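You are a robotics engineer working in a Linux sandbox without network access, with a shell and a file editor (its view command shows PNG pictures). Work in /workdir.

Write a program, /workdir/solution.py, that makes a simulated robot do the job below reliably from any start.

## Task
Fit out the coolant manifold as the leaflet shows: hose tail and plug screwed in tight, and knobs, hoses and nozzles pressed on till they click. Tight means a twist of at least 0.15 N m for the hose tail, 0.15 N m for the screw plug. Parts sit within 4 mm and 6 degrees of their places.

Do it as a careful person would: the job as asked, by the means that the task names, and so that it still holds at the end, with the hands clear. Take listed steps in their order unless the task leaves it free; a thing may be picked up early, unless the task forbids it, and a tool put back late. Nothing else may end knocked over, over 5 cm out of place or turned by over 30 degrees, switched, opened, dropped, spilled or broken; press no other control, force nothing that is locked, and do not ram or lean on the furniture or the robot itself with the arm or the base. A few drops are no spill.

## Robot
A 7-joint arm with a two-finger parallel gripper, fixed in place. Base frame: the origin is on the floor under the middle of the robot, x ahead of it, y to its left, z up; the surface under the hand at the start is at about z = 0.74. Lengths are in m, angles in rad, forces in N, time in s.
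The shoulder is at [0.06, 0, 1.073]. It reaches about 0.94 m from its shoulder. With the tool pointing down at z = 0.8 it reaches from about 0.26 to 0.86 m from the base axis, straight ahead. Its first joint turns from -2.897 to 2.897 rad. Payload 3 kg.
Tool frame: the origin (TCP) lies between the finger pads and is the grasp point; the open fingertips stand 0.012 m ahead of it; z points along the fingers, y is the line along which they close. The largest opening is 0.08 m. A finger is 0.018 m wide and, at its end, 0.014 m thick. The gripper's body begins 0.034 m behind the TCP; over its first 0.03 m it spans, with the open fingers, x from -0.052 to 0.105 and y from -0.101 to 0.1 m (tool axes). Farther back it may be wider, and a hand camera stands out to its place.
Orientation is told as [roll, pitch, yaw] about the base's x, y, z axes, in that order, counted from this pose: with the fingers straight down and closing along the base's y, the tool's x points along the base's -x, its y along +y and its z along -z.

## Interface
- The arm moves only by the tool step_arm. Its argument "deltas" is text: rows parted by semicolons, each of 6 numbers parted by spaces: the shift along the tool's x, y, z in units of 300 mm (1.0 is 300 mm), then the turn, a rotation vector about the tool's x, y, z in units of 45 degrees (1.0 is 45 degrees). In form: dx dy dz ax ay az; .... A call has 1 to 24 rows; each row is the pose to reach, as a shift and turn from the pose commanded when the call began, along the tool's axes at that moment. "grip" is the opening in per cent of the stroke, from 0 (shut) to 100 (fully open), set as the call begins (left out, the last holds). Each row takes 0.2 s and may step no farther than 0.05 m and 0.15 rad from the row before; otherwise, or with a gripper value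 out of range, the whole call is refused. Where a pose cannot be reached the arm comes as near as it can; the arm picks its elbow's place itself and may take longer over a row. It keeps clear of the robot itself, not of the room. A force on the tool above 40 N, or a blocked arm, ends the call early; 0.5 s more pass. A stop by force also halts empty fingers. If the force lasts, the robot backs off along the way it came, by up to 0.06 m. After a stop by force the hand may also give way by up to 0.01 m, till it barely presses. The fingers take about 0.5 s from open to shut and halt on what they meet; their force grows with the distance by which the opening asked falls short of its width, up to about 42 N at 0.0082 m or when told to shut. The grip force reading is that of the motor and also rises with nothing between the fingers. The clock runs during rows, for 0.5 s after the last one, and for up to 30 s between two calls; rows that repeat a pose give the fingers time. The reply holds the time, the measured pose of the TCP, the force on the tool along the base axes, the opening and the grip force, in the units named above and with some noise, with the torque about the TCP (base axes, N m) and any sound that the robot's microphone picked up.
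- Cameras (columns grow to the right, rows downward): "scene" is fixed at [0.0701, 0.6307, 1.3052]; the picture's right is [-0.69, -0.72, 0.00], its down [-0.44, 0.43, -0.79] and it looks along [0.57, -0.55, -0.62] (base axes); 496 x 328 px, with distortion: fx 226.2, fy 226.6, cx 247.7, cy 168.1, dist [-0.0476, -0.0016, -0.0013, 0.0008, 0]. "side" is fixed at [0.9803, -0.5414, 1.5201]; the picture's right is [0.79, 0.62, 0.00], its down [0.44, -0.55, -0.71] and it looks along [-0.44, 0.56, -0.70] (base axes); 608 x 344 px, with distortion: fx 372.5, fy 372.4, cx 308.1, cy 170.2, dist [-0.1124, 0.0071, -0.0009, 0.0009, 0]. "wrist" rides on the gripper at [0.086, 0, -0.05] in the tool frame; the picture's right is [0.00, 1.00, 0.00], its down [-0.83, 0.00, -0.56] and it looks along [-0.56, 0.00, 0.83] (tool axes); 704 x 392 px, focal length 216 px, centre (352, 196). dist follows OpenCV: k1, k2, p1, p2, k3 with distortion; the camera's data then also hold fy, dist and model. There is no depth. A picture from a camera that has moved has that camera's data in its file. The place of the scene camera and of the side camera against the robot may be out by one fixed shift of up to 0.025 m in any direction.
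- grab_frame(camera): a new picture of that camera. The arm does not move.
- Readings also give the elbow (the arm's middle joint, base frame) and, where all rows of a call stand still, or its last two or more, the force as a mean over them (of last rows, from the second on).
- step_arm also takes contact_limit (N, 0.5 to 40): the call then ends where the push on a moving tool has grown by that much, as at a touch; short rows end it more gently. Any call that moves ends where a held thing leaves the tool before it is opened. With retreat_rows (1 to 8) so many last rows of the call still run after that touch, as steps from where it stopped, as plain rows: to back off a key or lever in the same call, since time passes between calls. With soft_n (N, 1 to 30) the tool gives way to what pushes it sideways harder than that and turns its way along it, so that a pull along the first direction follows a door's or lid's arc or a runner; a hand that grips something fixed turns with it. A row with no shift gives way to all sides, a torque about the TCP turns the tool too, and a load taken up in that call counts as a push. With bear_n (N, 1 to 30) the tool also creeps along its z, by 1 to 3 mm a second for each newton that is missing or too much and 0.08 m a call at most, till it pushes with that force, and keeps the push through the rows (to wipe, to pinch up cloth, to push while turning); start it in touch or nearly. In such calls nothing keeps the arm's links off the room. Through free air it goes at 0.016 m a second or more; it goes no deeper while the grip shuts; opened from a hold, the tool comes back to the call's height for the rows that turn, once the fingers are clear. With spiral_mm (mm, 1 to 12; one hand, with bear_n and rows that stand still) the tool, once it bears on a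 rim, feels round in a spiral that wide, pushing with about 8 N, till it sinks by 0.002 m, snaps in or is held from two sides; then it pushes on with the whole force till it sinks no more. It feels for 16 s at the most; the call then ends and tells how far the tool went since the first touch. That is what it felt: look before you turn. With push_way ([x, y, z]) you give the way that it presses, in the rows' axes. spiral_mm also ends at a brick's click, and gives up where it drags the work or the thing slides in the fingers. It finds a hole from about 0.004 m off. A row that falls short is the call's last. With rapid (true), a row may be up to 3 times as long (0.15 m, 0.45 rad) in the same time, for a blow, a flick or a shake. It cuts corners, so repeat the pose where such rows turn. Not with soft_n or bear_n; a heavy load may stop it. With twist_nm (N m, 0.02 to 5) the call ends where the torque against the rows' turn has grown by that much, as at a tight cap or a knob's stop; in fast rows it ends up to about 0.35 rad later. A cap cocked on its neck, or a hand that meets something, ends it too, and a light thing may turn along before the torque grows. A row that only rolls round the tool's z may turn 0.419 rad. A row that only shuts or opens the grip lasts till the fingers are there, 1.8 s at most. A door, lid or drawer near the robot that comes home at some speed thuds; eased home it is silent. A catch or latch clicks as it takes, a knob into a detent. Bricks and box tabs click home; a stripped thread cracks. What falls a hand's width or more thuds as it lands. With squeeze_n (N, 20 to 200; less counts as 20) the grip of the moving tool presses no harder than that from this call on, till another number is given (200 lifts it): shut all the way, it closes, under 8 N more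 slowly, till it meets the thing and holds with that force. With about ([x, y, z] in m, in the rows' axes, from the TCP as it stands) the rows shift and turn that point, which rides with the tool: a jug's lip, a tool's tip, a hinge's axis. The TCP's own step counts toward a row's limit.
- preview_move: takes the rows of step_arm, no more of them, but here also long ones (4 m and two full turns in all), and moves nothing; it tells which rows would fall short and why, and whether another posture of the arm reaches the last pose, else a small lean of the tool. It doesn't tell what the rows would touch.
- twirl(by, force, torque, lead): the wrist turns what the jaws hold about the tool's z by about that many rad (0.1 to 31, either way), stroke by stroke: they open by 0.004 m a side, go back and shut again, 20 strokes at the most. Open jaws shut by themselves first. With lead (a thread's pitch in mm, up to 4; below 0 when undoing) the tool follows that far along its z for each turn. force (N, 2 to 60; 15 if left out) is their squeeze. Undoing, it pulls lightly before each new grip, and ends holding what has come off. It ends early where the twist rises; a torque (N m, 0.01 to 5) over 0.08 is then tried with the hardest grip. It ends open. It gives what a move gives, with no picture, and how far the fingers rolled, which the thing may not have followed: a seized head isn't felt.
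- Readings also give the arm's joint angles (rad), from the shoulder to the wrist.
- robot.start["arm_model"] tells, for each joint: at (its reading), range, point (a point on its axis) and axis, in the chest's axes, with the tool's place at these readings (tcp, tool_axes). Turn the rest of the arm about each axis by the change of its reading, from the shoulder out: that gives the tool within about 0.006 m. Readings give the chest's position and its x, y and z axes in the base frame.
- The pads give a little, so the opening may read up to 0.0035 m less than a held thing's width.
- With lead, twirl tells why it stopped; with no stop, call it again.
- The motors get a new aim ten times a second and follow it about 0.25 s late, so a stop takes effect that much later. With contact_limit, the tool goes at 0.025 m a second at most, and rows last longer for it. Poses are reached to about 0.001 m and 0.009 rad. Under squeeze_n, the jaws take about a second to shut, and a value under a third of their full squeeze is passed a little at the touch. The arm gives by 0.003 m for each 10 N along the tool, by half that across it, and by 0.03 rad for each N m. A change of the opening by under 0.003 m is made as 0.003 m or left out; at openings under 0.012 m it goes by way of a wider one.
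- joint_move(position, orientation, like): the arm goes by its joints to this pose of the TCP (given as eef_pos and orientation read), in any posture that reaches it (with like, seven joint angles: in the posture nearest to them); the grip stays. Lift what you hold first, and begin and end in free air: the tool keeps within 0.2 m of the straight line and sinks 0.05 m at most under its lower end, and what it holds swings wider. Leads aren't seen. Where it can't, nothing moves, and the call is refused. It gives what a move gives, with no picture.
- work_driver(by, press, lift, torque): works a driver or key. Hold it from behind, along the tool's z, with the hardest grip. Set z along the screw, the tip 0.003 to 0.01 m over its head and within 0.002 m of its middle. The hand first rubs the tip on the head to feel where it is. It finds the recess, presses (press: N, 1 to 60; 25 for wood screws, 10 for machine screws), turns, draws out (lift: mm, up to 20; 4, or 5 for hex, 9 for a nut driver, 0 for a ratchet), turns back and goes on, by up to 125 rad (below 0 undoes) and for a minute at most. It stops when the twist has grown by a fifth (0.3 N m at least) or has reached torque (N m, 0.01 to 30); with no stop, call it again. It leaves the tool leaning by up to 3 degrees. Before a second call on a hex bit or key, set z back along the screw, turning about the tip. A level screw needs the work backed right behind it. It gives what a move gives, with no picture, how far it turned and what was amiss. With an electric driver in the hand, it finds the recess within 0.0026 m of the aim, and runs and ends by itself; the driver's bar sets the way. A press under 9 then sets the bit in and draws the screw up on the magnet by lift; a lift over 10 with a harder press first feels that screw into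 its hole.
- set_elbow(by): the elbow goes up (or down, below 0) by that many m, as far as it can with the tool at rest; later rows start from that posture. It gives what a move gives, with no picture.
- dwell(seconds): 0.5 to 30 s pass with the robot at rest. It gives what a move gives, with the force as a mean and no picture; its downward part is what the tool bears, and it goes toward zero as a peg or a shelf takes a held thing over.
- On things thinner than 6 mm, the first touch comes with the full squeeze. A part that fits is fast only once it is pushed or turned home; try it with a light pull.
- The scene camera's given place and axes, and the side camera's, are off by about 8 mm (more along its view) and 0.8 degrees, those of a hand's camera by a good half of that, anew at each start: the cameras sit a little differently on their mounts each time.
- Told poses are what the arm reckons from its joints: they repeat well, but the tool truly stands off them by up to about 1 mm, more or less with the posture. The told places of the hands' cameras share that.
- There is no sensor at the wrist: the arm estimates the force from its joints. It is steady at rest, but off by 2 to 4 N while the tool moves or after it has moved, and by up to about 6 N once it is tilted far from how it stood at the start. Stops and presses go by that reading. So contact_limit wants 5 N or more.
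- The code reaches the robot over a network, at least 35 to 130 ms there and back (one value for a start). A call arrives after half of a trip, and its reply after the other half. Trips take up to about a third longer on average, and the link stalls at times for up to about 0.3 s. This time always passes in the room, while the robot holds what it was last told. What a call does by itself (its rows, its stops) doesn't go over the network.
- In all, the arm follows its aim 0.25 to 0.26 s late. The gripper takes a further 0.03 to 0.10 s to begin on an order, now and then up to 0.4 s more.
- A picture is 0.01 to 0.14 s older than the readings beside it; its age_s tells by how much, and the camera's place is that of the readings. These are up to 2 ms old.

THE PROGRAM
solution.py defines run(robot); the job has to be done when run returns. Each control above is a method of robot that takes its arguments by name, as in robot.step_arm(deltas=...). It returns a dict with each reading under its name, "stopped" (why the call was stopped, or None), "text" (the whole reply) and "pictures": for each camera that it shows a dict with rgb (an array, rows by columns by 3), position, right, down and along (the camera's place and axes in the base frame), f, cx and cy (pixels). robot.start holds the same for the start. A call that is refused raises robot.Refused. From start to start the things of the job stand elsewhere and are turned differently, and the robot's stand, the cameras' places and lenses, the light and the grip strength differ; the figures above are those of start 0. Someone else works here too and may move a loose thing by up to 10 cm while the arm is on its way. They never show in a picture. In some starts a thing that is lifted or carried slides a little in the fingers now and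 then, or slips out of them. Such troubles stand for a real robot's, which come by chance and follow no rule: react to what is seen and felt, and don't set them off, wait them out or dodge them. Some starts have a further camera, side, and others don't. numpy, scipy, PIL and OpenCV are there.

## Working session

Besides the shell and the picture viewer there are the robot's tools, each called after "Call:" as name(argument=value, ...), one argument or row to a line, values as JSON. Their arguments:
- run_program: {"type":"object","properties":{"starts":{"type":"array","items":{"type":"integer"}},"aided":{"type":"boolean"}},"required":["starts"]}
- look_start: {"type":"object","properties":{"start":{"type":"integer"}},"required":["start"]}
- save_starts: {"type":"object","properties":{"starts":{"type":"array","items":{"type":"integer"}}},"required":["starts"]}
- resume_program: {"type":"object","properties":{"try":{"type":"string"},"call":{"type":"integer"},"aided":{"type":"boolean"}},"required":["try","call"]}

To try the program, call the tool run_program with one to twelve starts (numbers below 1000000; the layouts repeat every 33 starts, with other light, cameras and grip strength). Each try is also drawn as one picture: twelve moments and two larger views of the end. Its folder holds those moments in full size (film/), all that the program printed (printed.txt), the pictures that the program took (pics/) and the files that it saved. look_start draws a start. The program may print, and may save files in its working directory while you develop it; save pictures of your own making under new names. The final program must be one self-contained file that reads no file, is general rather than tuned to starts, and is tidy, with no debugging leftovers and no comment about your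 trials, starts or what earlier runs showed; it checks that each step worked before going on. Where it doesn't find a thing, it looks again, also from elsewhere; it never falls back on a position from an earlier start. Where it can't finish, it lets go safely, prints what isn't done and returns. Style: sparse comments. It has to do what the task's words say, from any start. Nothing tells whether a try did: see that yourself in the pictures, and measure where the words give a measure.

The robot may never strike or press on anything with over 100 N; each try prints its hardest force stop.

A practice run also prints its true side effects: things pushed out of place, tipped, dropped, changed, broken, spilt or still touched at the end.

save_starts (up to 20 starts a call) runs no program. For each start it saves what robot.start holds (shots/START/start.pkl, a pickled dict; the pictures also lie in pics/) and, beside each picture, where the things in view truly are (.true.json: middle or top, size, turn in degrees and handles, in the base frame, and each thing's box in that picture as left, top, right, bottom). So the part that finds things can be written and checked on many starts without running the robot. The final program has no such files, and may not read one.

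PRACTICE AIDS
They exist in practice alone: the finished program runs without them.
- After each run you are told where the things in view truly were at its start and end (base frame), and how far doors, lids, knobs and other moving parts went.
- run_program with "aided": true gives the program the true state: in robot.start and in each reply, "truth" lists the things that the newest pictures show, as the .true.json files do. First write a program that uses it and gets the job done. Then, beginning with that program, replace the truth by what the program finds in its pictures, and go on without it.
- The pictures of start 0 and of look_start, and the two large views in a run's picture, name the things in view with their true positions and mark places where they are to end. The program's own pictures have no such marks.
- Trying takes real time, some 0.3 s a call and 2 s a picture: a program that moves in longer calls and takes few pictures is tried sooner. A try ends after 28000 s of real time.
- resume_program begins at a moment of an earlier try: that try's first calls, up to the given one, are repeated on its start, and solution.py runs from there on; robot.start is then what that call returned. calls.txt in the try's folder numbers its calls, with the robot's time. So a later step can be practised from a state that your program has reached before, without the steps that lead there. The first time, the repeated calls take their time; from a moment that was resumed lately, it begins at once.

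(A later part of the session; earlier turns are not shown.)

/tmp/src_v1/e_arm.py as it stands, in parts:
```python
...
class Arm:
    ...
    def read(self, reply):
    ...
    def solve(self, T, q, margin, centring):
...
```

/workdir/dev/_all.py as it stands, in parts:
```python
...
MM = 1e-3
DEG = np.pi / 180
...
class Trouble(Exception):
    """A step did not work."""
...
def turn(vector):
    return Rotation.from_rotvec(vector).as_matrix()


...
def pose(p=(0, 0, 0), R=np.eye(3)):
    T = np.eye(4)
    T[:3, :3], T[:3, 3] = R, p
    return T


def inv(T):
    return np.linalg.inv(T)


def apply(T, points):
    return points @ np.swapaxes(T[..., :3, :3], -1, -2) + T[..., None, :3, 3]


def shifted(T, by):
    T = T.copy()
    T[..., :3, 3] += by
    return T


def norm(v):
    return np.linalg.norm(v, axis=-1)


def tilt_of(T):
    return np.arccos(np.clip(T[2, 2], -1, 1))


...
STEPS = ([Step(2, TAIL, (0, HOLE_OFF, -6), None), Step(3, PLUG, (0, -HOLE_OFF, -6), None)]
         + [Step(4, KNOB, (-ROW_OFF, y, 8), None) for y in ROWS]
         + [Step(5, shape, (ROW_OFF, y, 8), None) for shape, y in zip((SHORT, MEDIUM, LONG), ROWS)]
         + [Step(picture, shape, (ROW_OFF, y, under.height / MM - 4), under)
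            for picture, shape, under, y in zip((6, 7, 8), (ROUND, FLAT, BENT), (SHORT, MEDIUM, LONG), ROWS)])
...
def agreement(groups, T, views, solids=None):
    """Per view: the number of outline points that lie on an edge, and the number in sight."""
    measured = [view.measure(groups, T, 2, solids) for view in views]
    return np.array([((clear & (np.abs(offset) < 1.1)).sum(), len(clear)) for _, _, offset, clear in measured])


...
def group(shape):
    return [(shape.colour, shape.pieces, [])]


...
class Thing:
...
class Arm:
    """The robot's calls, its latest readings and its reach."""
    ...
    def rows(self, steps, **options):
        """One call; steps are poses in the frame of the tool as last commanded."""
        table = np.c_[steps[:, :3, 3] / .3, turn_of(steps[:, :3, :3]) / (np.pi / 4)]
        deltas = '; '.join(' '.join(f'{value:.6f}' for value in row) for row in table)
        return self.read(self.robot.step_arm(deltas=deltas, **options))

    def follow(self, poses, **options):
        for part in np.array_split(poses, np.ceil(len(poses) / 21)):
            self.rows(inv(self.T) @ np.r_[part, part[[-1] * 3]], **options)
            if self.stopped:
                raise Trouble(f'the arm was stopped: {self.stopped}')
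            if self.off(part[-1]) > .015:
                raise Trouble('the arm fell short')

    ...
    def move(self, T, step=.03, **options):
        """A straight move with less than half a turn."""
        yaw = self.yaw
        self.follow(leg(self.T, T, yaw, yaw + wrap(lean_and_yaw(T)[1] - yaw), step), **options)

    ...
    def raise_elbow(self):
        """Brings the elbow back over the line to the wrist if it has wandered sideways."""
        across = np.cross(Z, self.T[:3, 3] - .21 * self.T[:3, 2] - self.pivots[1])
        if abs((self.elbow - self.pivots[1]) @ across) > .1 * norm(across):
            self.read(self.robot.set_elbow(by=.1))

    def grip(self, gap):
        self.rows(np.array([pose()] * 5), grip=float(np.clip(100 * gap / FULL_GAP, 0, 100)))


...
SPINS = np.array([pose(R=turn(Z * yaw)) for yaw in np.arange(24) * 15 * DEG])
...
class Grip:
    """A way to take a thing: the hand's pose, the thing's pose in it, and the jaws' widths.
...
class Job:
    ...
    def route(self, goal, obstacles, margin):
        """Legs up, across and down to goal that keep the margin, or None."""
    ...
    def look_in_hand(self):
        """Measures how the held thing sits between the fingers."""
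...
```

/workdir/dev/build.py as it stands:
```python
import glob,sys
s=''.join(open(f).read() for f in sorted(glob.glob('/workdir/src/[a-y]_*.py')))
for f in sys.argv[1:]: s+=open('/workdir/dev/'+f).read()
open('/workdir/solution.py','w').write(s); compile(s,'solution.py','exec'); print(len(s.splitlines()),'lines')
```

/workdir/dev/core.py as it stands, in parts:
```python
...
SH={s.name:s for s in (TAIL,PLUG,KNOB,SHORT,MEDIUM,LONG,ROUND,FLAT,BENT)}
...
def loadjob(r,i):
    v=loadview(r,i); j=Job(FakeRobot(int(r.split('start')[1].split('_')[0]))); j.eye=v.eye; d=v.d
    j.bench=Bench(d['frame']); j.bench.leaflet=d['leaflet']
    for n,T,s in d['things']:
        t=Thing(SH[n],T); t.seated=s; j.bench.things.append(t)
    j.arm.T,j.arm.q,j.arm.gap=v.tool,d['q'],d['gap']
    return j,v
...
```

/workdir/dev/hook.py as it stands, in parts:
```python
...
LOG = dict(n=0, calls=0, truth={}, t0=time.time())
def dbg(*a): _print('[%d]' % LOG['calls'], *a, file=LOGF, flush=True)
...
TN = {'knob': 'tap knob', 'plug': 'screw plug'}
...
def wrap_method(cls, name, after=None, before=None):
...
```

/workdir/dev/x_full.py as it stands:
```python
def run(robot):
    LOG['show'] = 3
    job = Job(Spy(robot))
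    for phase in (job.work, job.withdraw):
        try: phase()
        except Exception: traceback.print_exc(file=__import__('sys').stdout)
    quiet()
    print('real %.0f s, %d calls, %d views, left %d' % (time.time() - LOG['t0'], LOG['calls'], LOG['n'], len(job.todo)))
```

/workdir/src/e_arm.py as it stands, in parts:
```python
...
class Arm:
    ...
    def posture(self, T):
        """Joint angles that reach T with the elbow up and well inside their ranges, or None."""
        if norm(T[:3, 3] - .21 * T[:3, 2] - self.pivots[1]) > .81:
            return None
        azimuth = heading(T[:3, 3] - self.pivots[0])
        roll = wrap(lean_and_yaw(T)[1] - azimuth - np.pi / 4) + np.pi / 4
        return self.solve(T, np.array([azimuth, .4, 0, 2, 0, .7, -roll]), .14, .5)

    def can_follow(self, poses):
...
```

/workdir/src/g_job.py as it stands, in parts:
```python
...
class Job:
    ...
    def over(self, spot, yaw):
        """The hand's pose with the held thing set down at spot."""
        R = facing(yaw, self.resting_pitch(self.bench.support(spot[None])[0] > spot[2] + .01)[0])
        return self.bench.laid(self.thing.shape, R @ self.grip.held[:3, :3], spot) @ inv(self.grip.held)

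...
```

```bash
cd /workdir; cat > dev/ed.py <<'E'
def sub(p,*pairs):
    s=open(p).read()
    for a,b in pairs:
        assert s.count(a)==1,(p,a,s.count(a)); s=s.replace(a,b)
    open(p,'w').write(s)
def between(p,a,b,new):
    s=open(p).read(); i=s.index(a); j=s.index(b,i); open(p,'w').write(s[:i]+new+s[j:])
J='src/g_job.py'; P='src/f_plan.py'; A='src/e_arm.py'; B='src/d_bench.py'; C='src/c_sight.py'; S='src/b_shapes.py'; G='src/a_geom.py'
E
python3 - <<'E'
exec(open('dev/ed.py').read())
sub(A,("""        return self.solve(T, np.array([azimuth, .4, 0, 2, 0, .7, -roll]), .14, .5)
""","""        q = self.solve(T, np.array([azimuth, .4, 0, 2, 0, .7, -roll]), .14, .5)
        # A steeply leaning hand keeps off the straight wrist, where the arm can flip over.
        return None if q is None or (T[2, 2] > -.85 and (q[5] < .4 or abs(q[4]) > 2)) else q
"""))
E
export OMP_NUM_THREADS=1; (XMAX=-.12 DROP=flat timeout 560 python3 dev/kin.py 0 0 1 2 3 4 6 8 10 15 16 > /tmp/k1.txt 2>&1 &) ; XMAX=-.12 DROP=bent timeout 560 python3 dev/kin.py 1 0 1 2 3 4 6 8 10 15 16 | cut -c1-200; sleep 20; cat /tmp/k1.txt | cut -c1-200
```

```text
0 left 0 calls 34 short 0 2s T@[-175.  -46.] be102[126 w24 162/-22] (107/70L) be0[30 w24 -13/0] []
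1 left 0 calls 35 short 0 4s T@[-152.  137.] be102[115 w24 168/-22] (138/70L) be0[25 w24 -162/-0] []
2 left 0 calls 50 short 0 8s T@[-192.  -40.] be102[108 w24 30/-2] (96/-2) be102[130 w24 96/-27] (128/70L) be0[27 w24 23/0] []
3 left 0 calls 34 short 0 3s T@[-151.  -74.] be102[115 w24 164/-22] (113/70L) be0[28 w24 23/0] []
4 left 0 calls 36 short 0 3s T@[-196.  -70.] be102[118 w24 58/47] (20/-45L) be0[28 w24 -85/-0] []
6 left 0 calls 36 short 0 3s T@[-176.  224.] be102[124 w24 -144/-22] (133/70L) be0[27 w24 28/0] []
8 left 0 calls 36 short 0 3s T@[-143.  249.] be102[130 w24 56/-27] (113/70L) be0[28 w24 23/0] []
10 left 0 calls 37 short 0 3s T@[-188.  257.] be102[125 w24 -170/-22] (85/70L) be0[29 w24 10/-0] []
15 left 0 calls 53 short 0 11s T@[-150. -287.] be102[126 w24 -99/-22] (132/70L) be0[156 w24 72/-0] (53/0) be0[33 w24 -7/-0] []
16 left 0 calls 37 short 0 3s T@[-183.  -69.] be102[118 w24 88/47] (13/-45L) be0[28 w24 -92/-0] []
0 left 0 calls 38 short 0 3s T@[-199.  188.] fl102[117 w24 97/47] (31/-45L) fl0[34 w7 -59/-0] []
1 left 0 calls 34 short 0 2s T@[-124. -113.] fl102[115 w24 118/-22] (161/70L) fl0[34 w7 71/-0] []
2 left 0 calls 38 short 0 2s T@[-193.   60.] fl102[117 w24 108/47] (49/-45L) fl0[34 w7 -41/-0] []
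3 left 0 calls 55 short 0 9s T@[-153. -244.] fl102[108 w24 40/2] (-23/3) fl102[130 w24 157/-27] (-141/70L) fl0[34 w7 -51/0] []
4 left 0 calls 38 short 0 2s T@[-194.   64.] fl102[126 w24 -40/-22] (152/70L) fl0[34 w7 62/0] []
6 left 0 calls 38 short 0 2s T@[-170.  292.] fl102[115 w24 79/47] (17/-45L) fl0[34 w7 -73/0] []
8 left 0 calls 40 short 0 2s T@[-137.  222.] fl102[127 w24 131/-27] (-141/70L) fl0[34 w7 -51/0] []
10 left 0 calls 36 short 0 2s T@[-188.    8.] fl102[117 w24 75/47] (10/-45L) fl0[34 w7 -80/-0] []
15 left 0 calls 38 short 0 3s T@[-196.   43.] fl102[130 w24 69/-27] (149/70L) fl0[34 w7 59/0] []
16 left 0 calls 38 short 0 3s T@[-172.   73.] fl102[117 w24 110/47] (9/-45L) fl0[34 w7 -81/0] []
```

```bash
cd /workdir; cat > dev/x_drop.py <<'E'
# forced drops
import os
GREM = dict(done=set(), rng=None)
_follow = Arm.follow
def go(self, goal):
    if not self.grip: self.arm.raise_elbow()
    obstacles = self.bench.obstacles(self.thing if self.grip else None)
    legs = self.route(goal, obstacles, .014) or self.route(goal, obstacles, .005)
    if legs and self.grip and self.grip.seat is not None and id(self.thing.shape) + sum(t.seated for t in self.bench.things) not in GREM['done'] and self.thing.shape.name in DROPS:
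        GREM['done'].add(id(self.thing.shape) + sum(t.seated for t in self.bench.things))
        poses = np.concatenate(legs); k = GREM['rng'].integers(0, max(len(poses) - 2, 1))
        if k > 1: self.arm.follow(poses[:k - 1])
        rest = poses[max(k - 1, 0):k + 2]
        self.arm.rows(inv(self.arm.T) @ rest, grip=min(100, (self.arm.gap + .004) / .0008))
        dbg('DROP', self.thing.shape.name, 'row', k, 'of', len(poses), (apply(inv(self.bench.frame), self.arm.T[:3, 3])[0] / MM).round())
        self.arm.move(shifted(self.arm.T, .04 * Z)); self.arm.grip(0)
        raise Trouble('forced drop')
    for poses in legs or (): self.arm.follow(poses)
    return bool(legs)
Job.go = go
DROPS = [s.shape.name for s in STEPS]
_attempt = Job.attempt
def attempt(self):
    n = len(self.todo); GREM['idle'] = GREM.get('idle', 0) + 1 if GREM.get('n') == n else 0; GREM['n'] = n
    if GREM['idle'] > 7:
        name = self.todo[0].shape.name; cand = [s for s in self.todo if s.picture == self.todo[0].picture]
        print('SKIP', [s.shape.name for s in cand])
        self.todo = [s for s in self.todo if s not in cand and s.under not in [c.shape for c in cand]]
        if not self.todo: return
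    return _attempt(self)
Job.attempt = attempt
def where(s, r, t):
    for name in {st.shape.name for st in s.todo if st.picture == s.todo[0].picture}:
        for x in LOG['truth'].get(TN.get(name, name), [])[:3]:
            if x['tilt'] > 3 or x['centre'][2] < .77: dbg('  truth', name, (apply(inv(s.bench.frame), np.array(x['centre']))[0] / MM).round(), 'tilt', x['tilt'])
wrap_method(Job, 'survey', lambda s, r, t, *a: where(s, r, t))
_print0 = print
def print(*a, **k):
    if str(a[0]).startswith(('SKIP', 'real')): _print0(*a, **k)
    else: dbg('' if str(a[0]).endswith('fitted') else '!!', *a)
_run = run
def run(robot):
    GREM['rng'] = np.random.default_rng(int(robot.start['pictures']['wrist']['rgb'].astype(int).sum()))
    _run(robot)
E
python3 dev/build.py hook.py x_full.py x_drop.py
```

```text
1835 lines
```

Call:
run_program(
  starts=[33,37],
  aided=true,
)

```text
start 33: the program ran to its end; ended at 135 s after 64 calls; force stops 0; side effects: coolant tail is still touched; picture: runs/018_start33/film.png
truly, at the start (base frame, m): hose tail middle [0.774, -0.011, 0.751], turned -126.0 degrees; screw plug middle [0.559, -0.414, 0.749], turned 88.0 degrees; tap knob middle [0.655, -0.25, 0.773], turned -91.0 degrees; tap knob middle [0.681, -0.331, 0.773], turned -89.0 degrees; tap knob middle [0.631, -0.365, 0.773], turned -90.0 degrees; short hose middle [0.705, 0.235, 0.8], turned -90.0 degrees; medium hose middle [0.705, 0.365, 0.82], turned -90.0 degrees; long hose middle [0.705, 0.3, 0.84], turned -90.0 degrees; round nozzle middle [0.66, 0.242, 0.787], turned -101.0 degrees; flat nozzle middle [0.631, 0.3, 0.789], turned -90.0 degrees; bent nozzle middle [0.631, 0.358, 0.786], turned -90.0 degrees
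truly, at the end (base frame, m): hose tail middle [0.774, -0.011, 0.815], turned -126.0 degrees; screw plug middle [0.559, -0.414, 0.749], turned 88.0 degrees; tap knob middle [0.655, -0.25, 0.773], turned -91.0 degrees; tap knob middle [0.681, -0.331, 0.773], turned -89.0 degrees; tap knob middle [0.631, -0.365, 0.773], turned -90.0 degrees; short hose middle [0.705, 0.235, 0.8], turned -90.0 degrees; medium hose middle [0.705, 0.365, 0.82], turned -90.0 degrees; long hose middle [0.705, 0.3, 0.84], turned -90.0 degrees; round nozzle middle [0.66, 0.242, 0.787], turned -101.0 degrees; flat nozzle middle [0.631, 0.3, 0.789], turned -90.0 degrees; bent nozzle middle [0.631, 0.358, 0.786], turned -90.0 degrees; leaflet middle [0.932, 0.003, 0.873], turned -86.0 degrees
Traceback (most recent call last):
  File "solution.py", line 1788, in run
    try: phase()
         ~~~~~^^
  File "solution.py", line 1678, in work
    self.attempt()
    ~~~~~~~~~~~~^^
  File "solution.py", line 1821, in attempt
    return _attempt(self)
  File "solution.py", line 1630, in attempt
    self.lift()
    ~~~~~~~~~^^
  File "solution.py", line 1293, in lift
    self.look_in_hand()
    ~~~~~~~~~~~~~~~~~^^
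  File "solution.py", line 1736, in g
    r = f(self, *a, **k)
  File "solution.py", line 1319, in look_in_hand
    changes = [[pose(R=turn(Z * 30 * DEG))] * spins,
               ~~~~~~~~~~~~~~~~~~~~~~~~~~~~~^~~~~~~
TypeError: can't multiply sequence by non-int of type 'numpy.bool'
Traceback (most recent call last):
  File "solution.py", line 1788, in run
    try: phase()
         ~~~~~^^
  File "solution.py", line 1689, in withdraw
    self.recover()
    ~~~~~~~~~~~~^^
  File "solution.py", line 1736, in g
    r = f(self, *a, **k)
  File "solution.py", line 1660, in recover
    self.look_in_hand()
    ~~~~~~~~~~~~~~~~~^^
  File "solution.py", line 1736, in g
    r = f(self, *a, **k)
  File "solution.py", line 1319, in look_in_hand
    changes = [[pose(R=turn(Z * 30 * DEG))] * spins,
               ~~~~~~~~~~~~~~~~~~~~~~~~~~~~~^~~~~~~
TypeError: can't multiply sequence by non-int of type 'numpy.bool'
[64] real 98 s, 64 calls, 25 views, left 11

start 37: the program ran to its end; ended at 135 s after 63 calls; force stops 0; side effects: coolant tail is still touched; picture: runs/018_start37/film.png
truly, at the start (base frame, m): hose tail middle [0.448, 0.459, 0.751], turned -3.0 degrees; screw plug middle [0.636, 0.534, 0.749], turned -14.0 degrees; tap knob middle [0.708, 0.349, 0.773], turned -44.0 degrees; tap knob middle [0.729, 0.304, 0.773], turned -45.0 degrees; tap knob middle [0.775, 0.337, 0.773], turned -44.0 degrees; short hose middle [0.403, 0.736, 0.8], turned -45.0 degrees; medium hose middle [0.311, 0.828, 0.82], turned -45.0 degrees; long hose middle [0.357, 0.782, 0.84], turned -45.0 degrees; round nozzle middle [0.359, 0.708, 0.787], turned -51.0 degrees; flat nozzle middle [0.304, 0.729, 0.789], turned -45.0 degrees; bent nozzle middle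 [0.263, 0.77, 0.786], turned -45.0 degrees
truly, at the end (base frame, m): hose tail middle [0.448, 0.459, 0.816], turned -3.0 degrees; screw plug middle [0.636, 0.534, 0.749], turned -14.0 degrees; tap knob middle [0.708, 0.349, 0.773], turned -44.0 degrees; tap knob middle [0.729, 0.304, 0.773], turned -45.0 degrees; tap knob middle [0.775, 0.337, 0.773], turned -44.0 degrees; short hose middle [0.403, 0.736, 0.8], turned -45.0 degrees; medium hose middle [0.311, 0.828, 0.82], turned -45.0 degrees; long hose middle [0.357, 0.782, 0.84], turned -45.0 degrees; round nozzle middle [0.359, 0.708, 0.787], turned -51.0 degrees; flat nozzle middle [0.304, 0.729, 0.789], turned -45.0 degrees; bent nozzle middle [0.263, 0.77, 0.786], turned -45.0 degrees; leaflet middle [0.618, 0.781, 0.873], turned -50.0 degrees
Traceback (most recent call last):
  File "solution.py", line 1788, in run
    try: phase()
         ~~~~~^^
  File "solution.py", line 1678, in work
    self.attempt()
    ~~~~~~~~~~~~^^
  File "solution.py", line 1821, in attempt
    return _attempt(self)
  File "solution.py", line 1630, in attempt
    self.lift()
    ~~~~~~~~~^^
  File "solution.py", line 1293, in lift
    self.look_in_hand()
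    ~~~~~~~~~~~~~~~~~^^
  File "solution.py", line 1736, in g
    r = f(self, *a, **k)
  File "solution.py", line 1319, in look_in_hand
    changes = [[pose(R=turn(Z * 30 * DEG))] * spins,
               ~~~~~~~~~~~~~~~~~~~~~~~~~~~~~^~~~~~~
TypeError: can't multiply sequence by non-int of type 'numpy.bool'
Traceback (most recent call last):
  File "solution.py", line 1788, in run
    try: phase()
         ~~~~~^^
  File "solution.py", line 1689, in withdraw
    self.recover()
    ~~~~~~~~~~~~^^
  File "solution.py", line 1736, in g
    r = f(self, *a, **k)
  File "solution.py", line 1660, in recover
    self.look_in_hand()
    ~~~~~~~~~~~~~~~~~^^
  File "solution.py", line 1736, in g
    r = f(self, *a, **k)
  File "solution.py", line 1319, in look_in_hand
    changes = [[pose(R=turn(Z * 30 * DEG))] * spins,
               ~~~~~~~~~~~~~~~~~~~~~~~~~~~~~^~~~~~~
TypeError: can't multiply sequence by non-int of type 'numpy.bool'
[63] real 104 s, 63 calls, 25 views, left 11
```

```bash
cd /workdir; python3 - <<'E'
exec(open('dev/ed.py').read())
sub(J,("[[pose(R=turn(Z * 30 * DEG))] * spins,","[[SPINS[2]] if spins else [],"))
E
cat > dev/ihtest.py <<'E'
import sys,re; sys.path.insert(0,'/workdir/dev')
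from core import *
import collections
TN={'knob':'tap knob','plug':'screw plug'}; res=collections.defaultdict(list)
for r in sorted(glob.glob('/workdir/runs/'+sys.argv[1])):
    g=None; n=0
    for l in open(r+'/log.txt'):
        if '] pick' in l: g=None
        m=re.search(r'inhand v(\d+)',l)
        if not m: continue
        j,v=loadjob(r,int(m[1])); sh=SH[v.d['name']]; n+=1
        if n>44: break
        if g is None: g=Grip(None,v.d['held'],sh.width,0,0); g.gap=v.gap if abs(v.gap-sh.width)<.005 else sh.width; last=None
        j.grip=g; j.thing=Thing(sh,None); j.look=lambda:v; t=time.time(); j.look_in_hand(); t=time.time()-t
        T=v.tool@g.held; c=apply(T,sh.middle)[0]; L=[x for x in v.d['truth'] if x['name']==TN.get(sh.name,sh.name)]
        if not L: continue
        x=min(L,key=lambda x:norm(c-x['centre'])); e=(c-x['centre'])/MM; dt=tilt_of(T)/DEG-x['tilt']
        a=agreement(group(sh),T,[v])[0]; res[sh.name].append((norm(e),abs(dt),a[0]/(a[1]+20),t))
        if norm(e)>2.6 or abs(dt)>2.6: print(r[-8:],m[1],sh.name,e.round(1),'tilt %.1f vs %d'%(tilt_of(T)/DEG,x['tilt']),a,'gap %.1f'%(v.gap/MM))
for k,v in res.items(): v=np.array(v); print(k,len(v),'median',np.median(v,0).round(2),'p10 score',np.percentile(v[:,2],10).round(2))
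E
export OMP_NUM_THREADS=1; python3 dev/ihtest.py '017_*'
```

```text
start109 24 hose tail [-0.3  0.   1.5] tilt 0.5 vs 4 [55 66] gap 11.5
start109 53 hose tail [ 0.1 -0.1 -1.1] tilt 96.9 vs 102 [64 72] gap 11.8
start109 54 hose tail [-1.6  0.3 -0.2] tilt 6.5 vs 11 [65 73] gap 11.8
start109 115 long hose [-28.5   3.3  -3.5] tilt 4.5 vs 28 [  0 185] gap 14.0
start109 119 long hose [-20.   -2.8  -0.2] tilt 90.5 vs 90 [ 63 140] gap 21.0
start109 120 long hose [12.5 16.7 -1.7] tilt 87.1 vs 92 [ 62 139] gap 21.0
start109 124 long hose [11.1 16.3 -0.2] tilt 90.8 vs 90 [231 373] gap 21.0
start143 35 plug [-1.9 -1.2 -1.5] tilt 0.1 vs 0 [ 74 133] gap 25.0
start143 36 plug [ 1.4  2.2 -1. ] tilt 0.1 vs 0 [ 85 133] gap 25.0
start143 41 plug [-1.1  2.  -1.4] tilt 0.3 vs 0 [ 87 127] gap 24.7
start143 47 knob [ 1.3  2.2 -1.2] tilt 0.3 vs 0 [129 157] gap 28.1
start177 41 hose tail [ 0.5 -0.6 -0.7] tilt 99.5 vs 103 [64 73] gap 11.8
start177 55 hose tail [-1.  -0.1  1.3] tilt 6.3 vs 10 [74 76] gap 11.8
start214 28 hose tail [-0.   0.4 -0.8] tilt 97.8 vs 102 [75 80] gap 11.7
start214 29 hose tail [-0.  -1.1  0.5] tilt 7.9 vs 11 [64 80] gap 11.7
start214 46 hose tail [-0.4  0.7 -0.8] tilt 100.5 vs 104 [ 96 196] gap 24.6
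start214 47 hose tail [-0.1  0.5  0.4] tilt 92.4 vs 95 [100 199] gap 24.6
start214 51 hose tail [ 0.4 -0.5 -0.9] tilt 98.5 vs 102 [60 72] gap 11.5
start214 52 hose tail [ 0.1 -0.2  0.3] tilt 6.3 vs 9 [65 75] gap 11.5
start248 24 hose tail [-1.3  0.2  2.3] tilt 104.9 vs 104 [160 182] gap 11.3
start248 28 hose tail [-0.9 -2.   0.6] tilt 99.0 vs 102 [76 76] gap 11.6
start248 29 hose tail [-0.3 -1.1  1.6] tilt 4.9 vs 8 [68 76] gap 11.6
start248 33 hose tail [-0.7 -0.4  2.5] tilt 0.3 vs 0 [208 272] gap 27.8
start248 68 short hose [-0.5 -2.5  1.8] tilt 0.3 vs 0 [185 263] gap 22.4
start248 69 short hose [-2.8 -1.1  1.3] tilt 1.1 vs 0 [195 261] gap 22.4
start248 75 medium hose [-0.2 -1.6  2.1] tilt 0.3 vs 0 [218 284] gap 22.2
start248 76 medium hose [-2.  -0.9  2.2] tilt 0.2 vs 0 [229 288] gap 22.2
start248 82 long hose [-0.9 -1.4  2.1] tilt 0.2 vs 0 [254 307] gap 22.4
start248 83 long hose [-2.5 -0.1  1.9] tilt 0.2 vs 0 [260 310] gap 22.4
start248 89 round nozzle [-2.2  0.2  3.2] tilt 0.3 vs 0 [184 207] gap 22.6
start248 90 round nozzle [-1.7 -1.5  2.6] tilt 0.3 vs 1 [179 207] gap 22.6
start248 103 bent nozzle [-0.9 -2.1  1.7] tilt 0.2 vs 0 [218 272] gap 23.0
start248 104 bent nozzle [-1.3 -2.   1.7] tilt 0.0 vs 0 [222 273] gap 23.0
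start282 23 hose tail [ 1.  -0.7 -1. ] tilt 96.7 vs 102 [62 72] gap 11.7
start282 24 hose tail [-0.3 -0.8  0.8] tilt 6.5 vs 10 [67 73] gap 11.7
start316 29 hose tail [-0.5 -0.3 -0.6] tilt 6.8 vs 10 [66 73] gap 11.8
start316 89 round nozzle [ 0.4 -2.4  1.9] tilt 0.3 vs 0 [161 186] gap 22.8
start316 126 bent nozzle [ 0.5 -2.3  1.4] tilt 102.9 vs 103 [110 119] gap 23.2
start316 127 bent nozzle [ 0.3 -2.4  1.3] tilt 90.3 vs 91 [112 119] gap 23.2
_start74 24 hose tail [ 0.   0.6 -1.1] tilt 100.7 vs 98 [159 177] gap 11.6
_start74 29 hose tail [-0.6 -1.4  1.4] tilt 6.5 vs 11 [67 74] gap 11.9
hose tail 55 median [0.94 0.81 0.72 0.1 ] p10 score 0.65
plug 20 median [1.56 0.23 0.63 0.16] p10 score 0.57
knob 54 median [1.2  0.25 0.73 0.05] p10 score 0.65
short hose 16 median [0.97 0.22 0.68 0.08] p10 score 0.65
medium hose 16 median [0.91 0.14 0.74 0.1 ] p10 score 0.68
long hose 28 median [1.11 0.28 0.78 0.11] p10 score 0.53
round nozzle 16 median [1.56 0.26 0.77 0.05] p10 score 0.68
flat nozzle 41 median [0.9  0.25 0.74 0.24] p10 score 0.54
bent nozzle 30 median [1.27 0.64 0.77 0.08] p10 score 0.72
```

```bash
cd /workdir; python3 dev/build.py hook.py x_full.py x_drop.py; awk -F'[][]' '$2>=640 && $2<=775' runs/017_start109/log.txt | grep -vE "feel|leaflet" | cut -c1-160
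```

```text
1835 lines
[640]    ~ step_arm t 1385.0 None stopped in row 3: the held thing left the tool; the commanded pose is now the measured one
[643]   released long hose at [ 0.4991 -0.0497  0.8157] tilt 0.0 head 24 | err [-29.9   1.3 -10.3] tilt 28 yaw -75.0 cpu 0
[649] locate long hose at [ 0.5035 -0.0755  0.7507] tilt 88.9 head 8 | err [-19.5  -3.5  -1.3] tilt 90 yaw -81.0 v [116, 117]
[649] pick [ 0.5505 -0.069   0.7576] yaw -172 pitch 6 roll 0 w 23.8 open 36.8 foot [-123.5    0.    -4.8] axis [85. -0.] merit 106 
[659]   inhand v119 [ 27 123] foot [-123.7   -0.3   -8.2] axis [83.4  0.1] gap 21.0  err [-20.   -2.9  -0.2] tilt 90 yaw -82.0
[659] put_down pitch 7.5
[662]   inhand v120 [ 15 123] foot [-124.2   -0.2   -3.7] axis [85.4  0.1] gap 21.0  err [12.4 16.5 -1.8] tilt 92 yaw 147.0
[680]   released long hose at [ 0.4994 -0.0505  0.7516] tilt 90.0 head -126 | err [ 13.4  15.5 -25.4] tilt 92 yaw 147.0 cpu 15
[685] locate long hose at [ 0.4992 -0.0518  0.7512] tilt 90.4 head 54 | err [11.2 16.2 -0.8] tilt 90 yaw 144.0 v [121, 122]
[685] pick [ 0.515  -0.0276  0.7607] yaw 52 pitch 35 roll -8 w 23.8 open 36.8 foot [80.2  0.  68.2] axis [-55.  -0.] merit 138 
[701]   inhand v124 [ 72 293] foot [81.  -0.  68.4] axis [-55.6  -0. ] gap 21.0  err [11.2 16.3 -0.2] tilt 90 yaw 144.0
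[701] put_down pitch -55.0
[704]   inhand v125 [216 375] foot [81.   0.2 68.3] axis [-55.6  -0. ] gap 21.0  err [ 0.4  0.8 19.1] tilt 0 yaw 111.0
[711]   released long hose at [ 0.4988 -0.0501  0.8157] tilt 0.0 head 62 | err [ 0.8 -0.1 -6.3] tilt 0 yaw 111.0 cpu 1
[717] locate long hose at [ 0.4986 -0.0511  0.8156] tilt 0.0 head 62 | err [ 0.6 -0.1 -0.4] tilt 0 yaw 111.0 v [126, 127]
[717] pick [ 0.4986 -0.0511  0.8676] yaw 62 pitch 0 roll -0 w 23.8 open 36.8 foot [ -0.   0. 128.] axis [-0.  0.] merit 34 
[729]   inhand v129 [210 255] foot [ -0.2   0.1 127.6] axis [ 0. -0.] gap 22.2  err [0.2 0.2 0. ] tilt 0 yaw 112.0
[733]   inhand v130 [214 253] foot [  0.1   0.  127.1] axis [ 0. -0.] gap 22.2  err [ 0.2 -0.2  0.8] tilt 0 yaw 80.0
[759]    ~ step_arm t 1598.0 snap None
[770] sits True 0.93 off [-0.  -0.2  0.6] long hose at [ 0.6786 -0.1551  0.8562] tilt 0.2 head 30 | err [ 0.6 -0.1  0.2] tilt 0 yaw 81.0
[770]  long hose fitted
[774] !! something has been moved
[774] RECOVER [0.6459 0.1473 0.8846] yaw 0 pitch 0 roll 0 gap 80.0 stale True
```

Call:
run_program(
  starts=[33,37],
  aided=true,
)

```text
start 33: the program ran to its end; ended at 1063 s after 423 calls; force stops 0; side effects: none; picture: runs/019_start33/film.png
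truly, at the start (base frame, m): hose tail middle [0.774, -0.011, 0.751], turned -126.0 degrees; screw plug middle [0.559, -0.414, 0.749], turned 88.0 degrees; tap knob middle [0.655, -0.25, 0.773], turned -91.0 degrees; tap knob middle [0.681, -0.331, 0.773], turned -89.0 degrees; tap knob middle [0.631, -0.365, 0.773], turned -90.0 degrees; short hose middle [0.705, 0.235, 0.8], turned -90.0 degrees; medium hose middle [0.705, 0.365, 0.82], turned -90.0 degrees; long hose middle [0.705, 0.3, 0.84], turned -90.0 degrees; round nozzle middle [0.66, 0.242, 0.787], turned -101.0 degrees; flat nozzle middle [0.631, 0.3, 0.789], turned -90.0 degrees; bent nozzle middle [0.631, 0.358, 0.786], turned -90.0 degrees
truly, at the end (base frame, m): hose tail middle [0.498, 0.045, 0.763], turned -24.0 degrees; screw plug middle [0.559, -0.414, 0.749], turned 88.0 degrees; tap knob middle [0.655, -0.25, 0.773], turned -91.0 degrees; tap knob middle [0.681, -0.331, 0.773], turned -89.0 degrees; tap knob middle [0.631, -0.365, 0.773], turned -90.0 degrees; short hose middle [0.705, 0.235, 0.8], turned -90.0 degrees; medium hose middle [0.705, 0.365, 0.82], turned -90.0 degrees; long hose middle [0.705, 0.3, 0.84], turned -90.0 degrees; round nozzle middle [0.66, 0.242, 0.787], turned -101.0 degrees; flat nozzle middle [0.631, 0.3, 0.789], turned -90.0 degrees; bent nozzle middle [0.631, 0.358, 0.786], turned -90.0 degrees
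[250] SKIP ['hose tail']
[311] SKIP ['plug']
[365] SKIP ['knob', 'knob', 'knob']
[419] SKIP ['short hose', 'medium hose', 'long hose']
Traceback (most recent call last):
  File "solution.py", line 1788, in run
    try: phase()
         ~~~~~^^
  File "solution.py", line 1691, in withdraw
    self.travel(pose(self.bench.at(-.18, 0, .3), facing(heading(self.bench.frame[:3, 0]))))
    ~~~~~~~~~~~^^^^^^^^^^^^^^^^^^^^^^^^^^^^^^^^^^^^^^^^^^^^^^^^^^^^^^^^^^^^^^^^^^^^^^^^^^^^
  File "solution.py", line 1121, in travel
    raise Trouble('there is no free way')
<run_path>.Trouble: there is no free way
[423] real 1021 s, 423 calls, 61 views, left 0

start 37: the program ran to its end; ended at 4138 s after 1987 calls; force stops 0; side effects: none; picture: runs/019_start37/film.png
truly, at the start (base frame, m): hose tail middle [0.448, 0.459, 0.751], turned -3.0 degrees; screw plug middle [0.636, 0.534, 0.749], turned -14.0 degrees; tap knob middle [0.708, 0.349, 0.773], turned -44.0 degrees; tap knob middle [0.729, 0.304, 0.773], turned -45.0 degrees; tap knob middle [0.775, 0.337, 0.773], turned -44.0 degrees; short hose middle [0.403, 0.736, 0.8], turned -45.0 degrees; medium hose middle [0.311, 0.828, 0.82], turned -45.0 degrees; long hose middle [0.357, 0.782, 0.84], turned -45.0 degrees; round nozzle middle [0.359, 0.708, 0.787], turned -51.0 degrees; flat nozzle middle [0.304, 0.729, 0.789], turned -45.0 degrees; bent nozzle middle [0.263, 0.77, 0.786], turned -45.0 degrees
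truly, at the end (base frame, m): hose tail middle [0.457, 0.615, 0.789], turned 41.0 degrees; screw plug middle [0.615, 0.457, 0.775], turned 178.0 degrees; tap knob middle [0.56, 0.482, 0.789], turned 105.0 degrees; tap knob middle [0.482, 0.56, 0.789], turned -71.0 degrees; tap knob middle [0.521, 0.521, 0.789], turned 32.0 degrees; short hose middle [0.511, 0.589, 0.816], turned 119.0 degrees; medium hose middle [0.55, 0.55, 0.836], turned 162.0 degrees; long hose middle [0.589, 0.511, 0.856], turned 11.0 degrees; round nozzle middle [0.511, 0.589, 0.863], turned 23.0 degrees; flat nozzle middle [0.55, 0.55, 0.905], turned -45.0 degrees; bent nozzle middle [0.594, 0.506, 0.942], turned -45.0 degrees
[1987] real 3011 s, 1987 calls, 439 views, left 0
```

```bash
cd /workdir; ls; wc -l src/*.py; ls runs | tail -8; ls runs/019_start33 | head -30
```

```text
dev
pics
runs
shots
solution.py
src
start0
  140 src/a_geom.py
  125 src/b_shapes.py
  256 src/c_sight.py
  218 src/d_bench.py
  138 src/e_arm.py
  186 src/f_plan.py
  628 src/g_job.py
   11 src/z_run.py
 1702 total
017_start248
017_start282
017_start316
017_start74
018_start33
018_start37
019_start33
019_start37
calls.txt
film
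film.png
log.txt
pics
printed.txt
setup.pkl
solution.py
v000.pkl
v001.pkl
v002.pkl
v003.pkl
v004.pkl
v005.pkl
v006.pkl
v007.pkl
v008.pkl
v009.pkl
v010.pkl
v011.pkl
v012.pkl
v013.pkl
v014.pkl
v015.pkl
v016.pkl
v017.pkl
v018.pkl
v019.pkl
v020.pkl
v021.pkl
```

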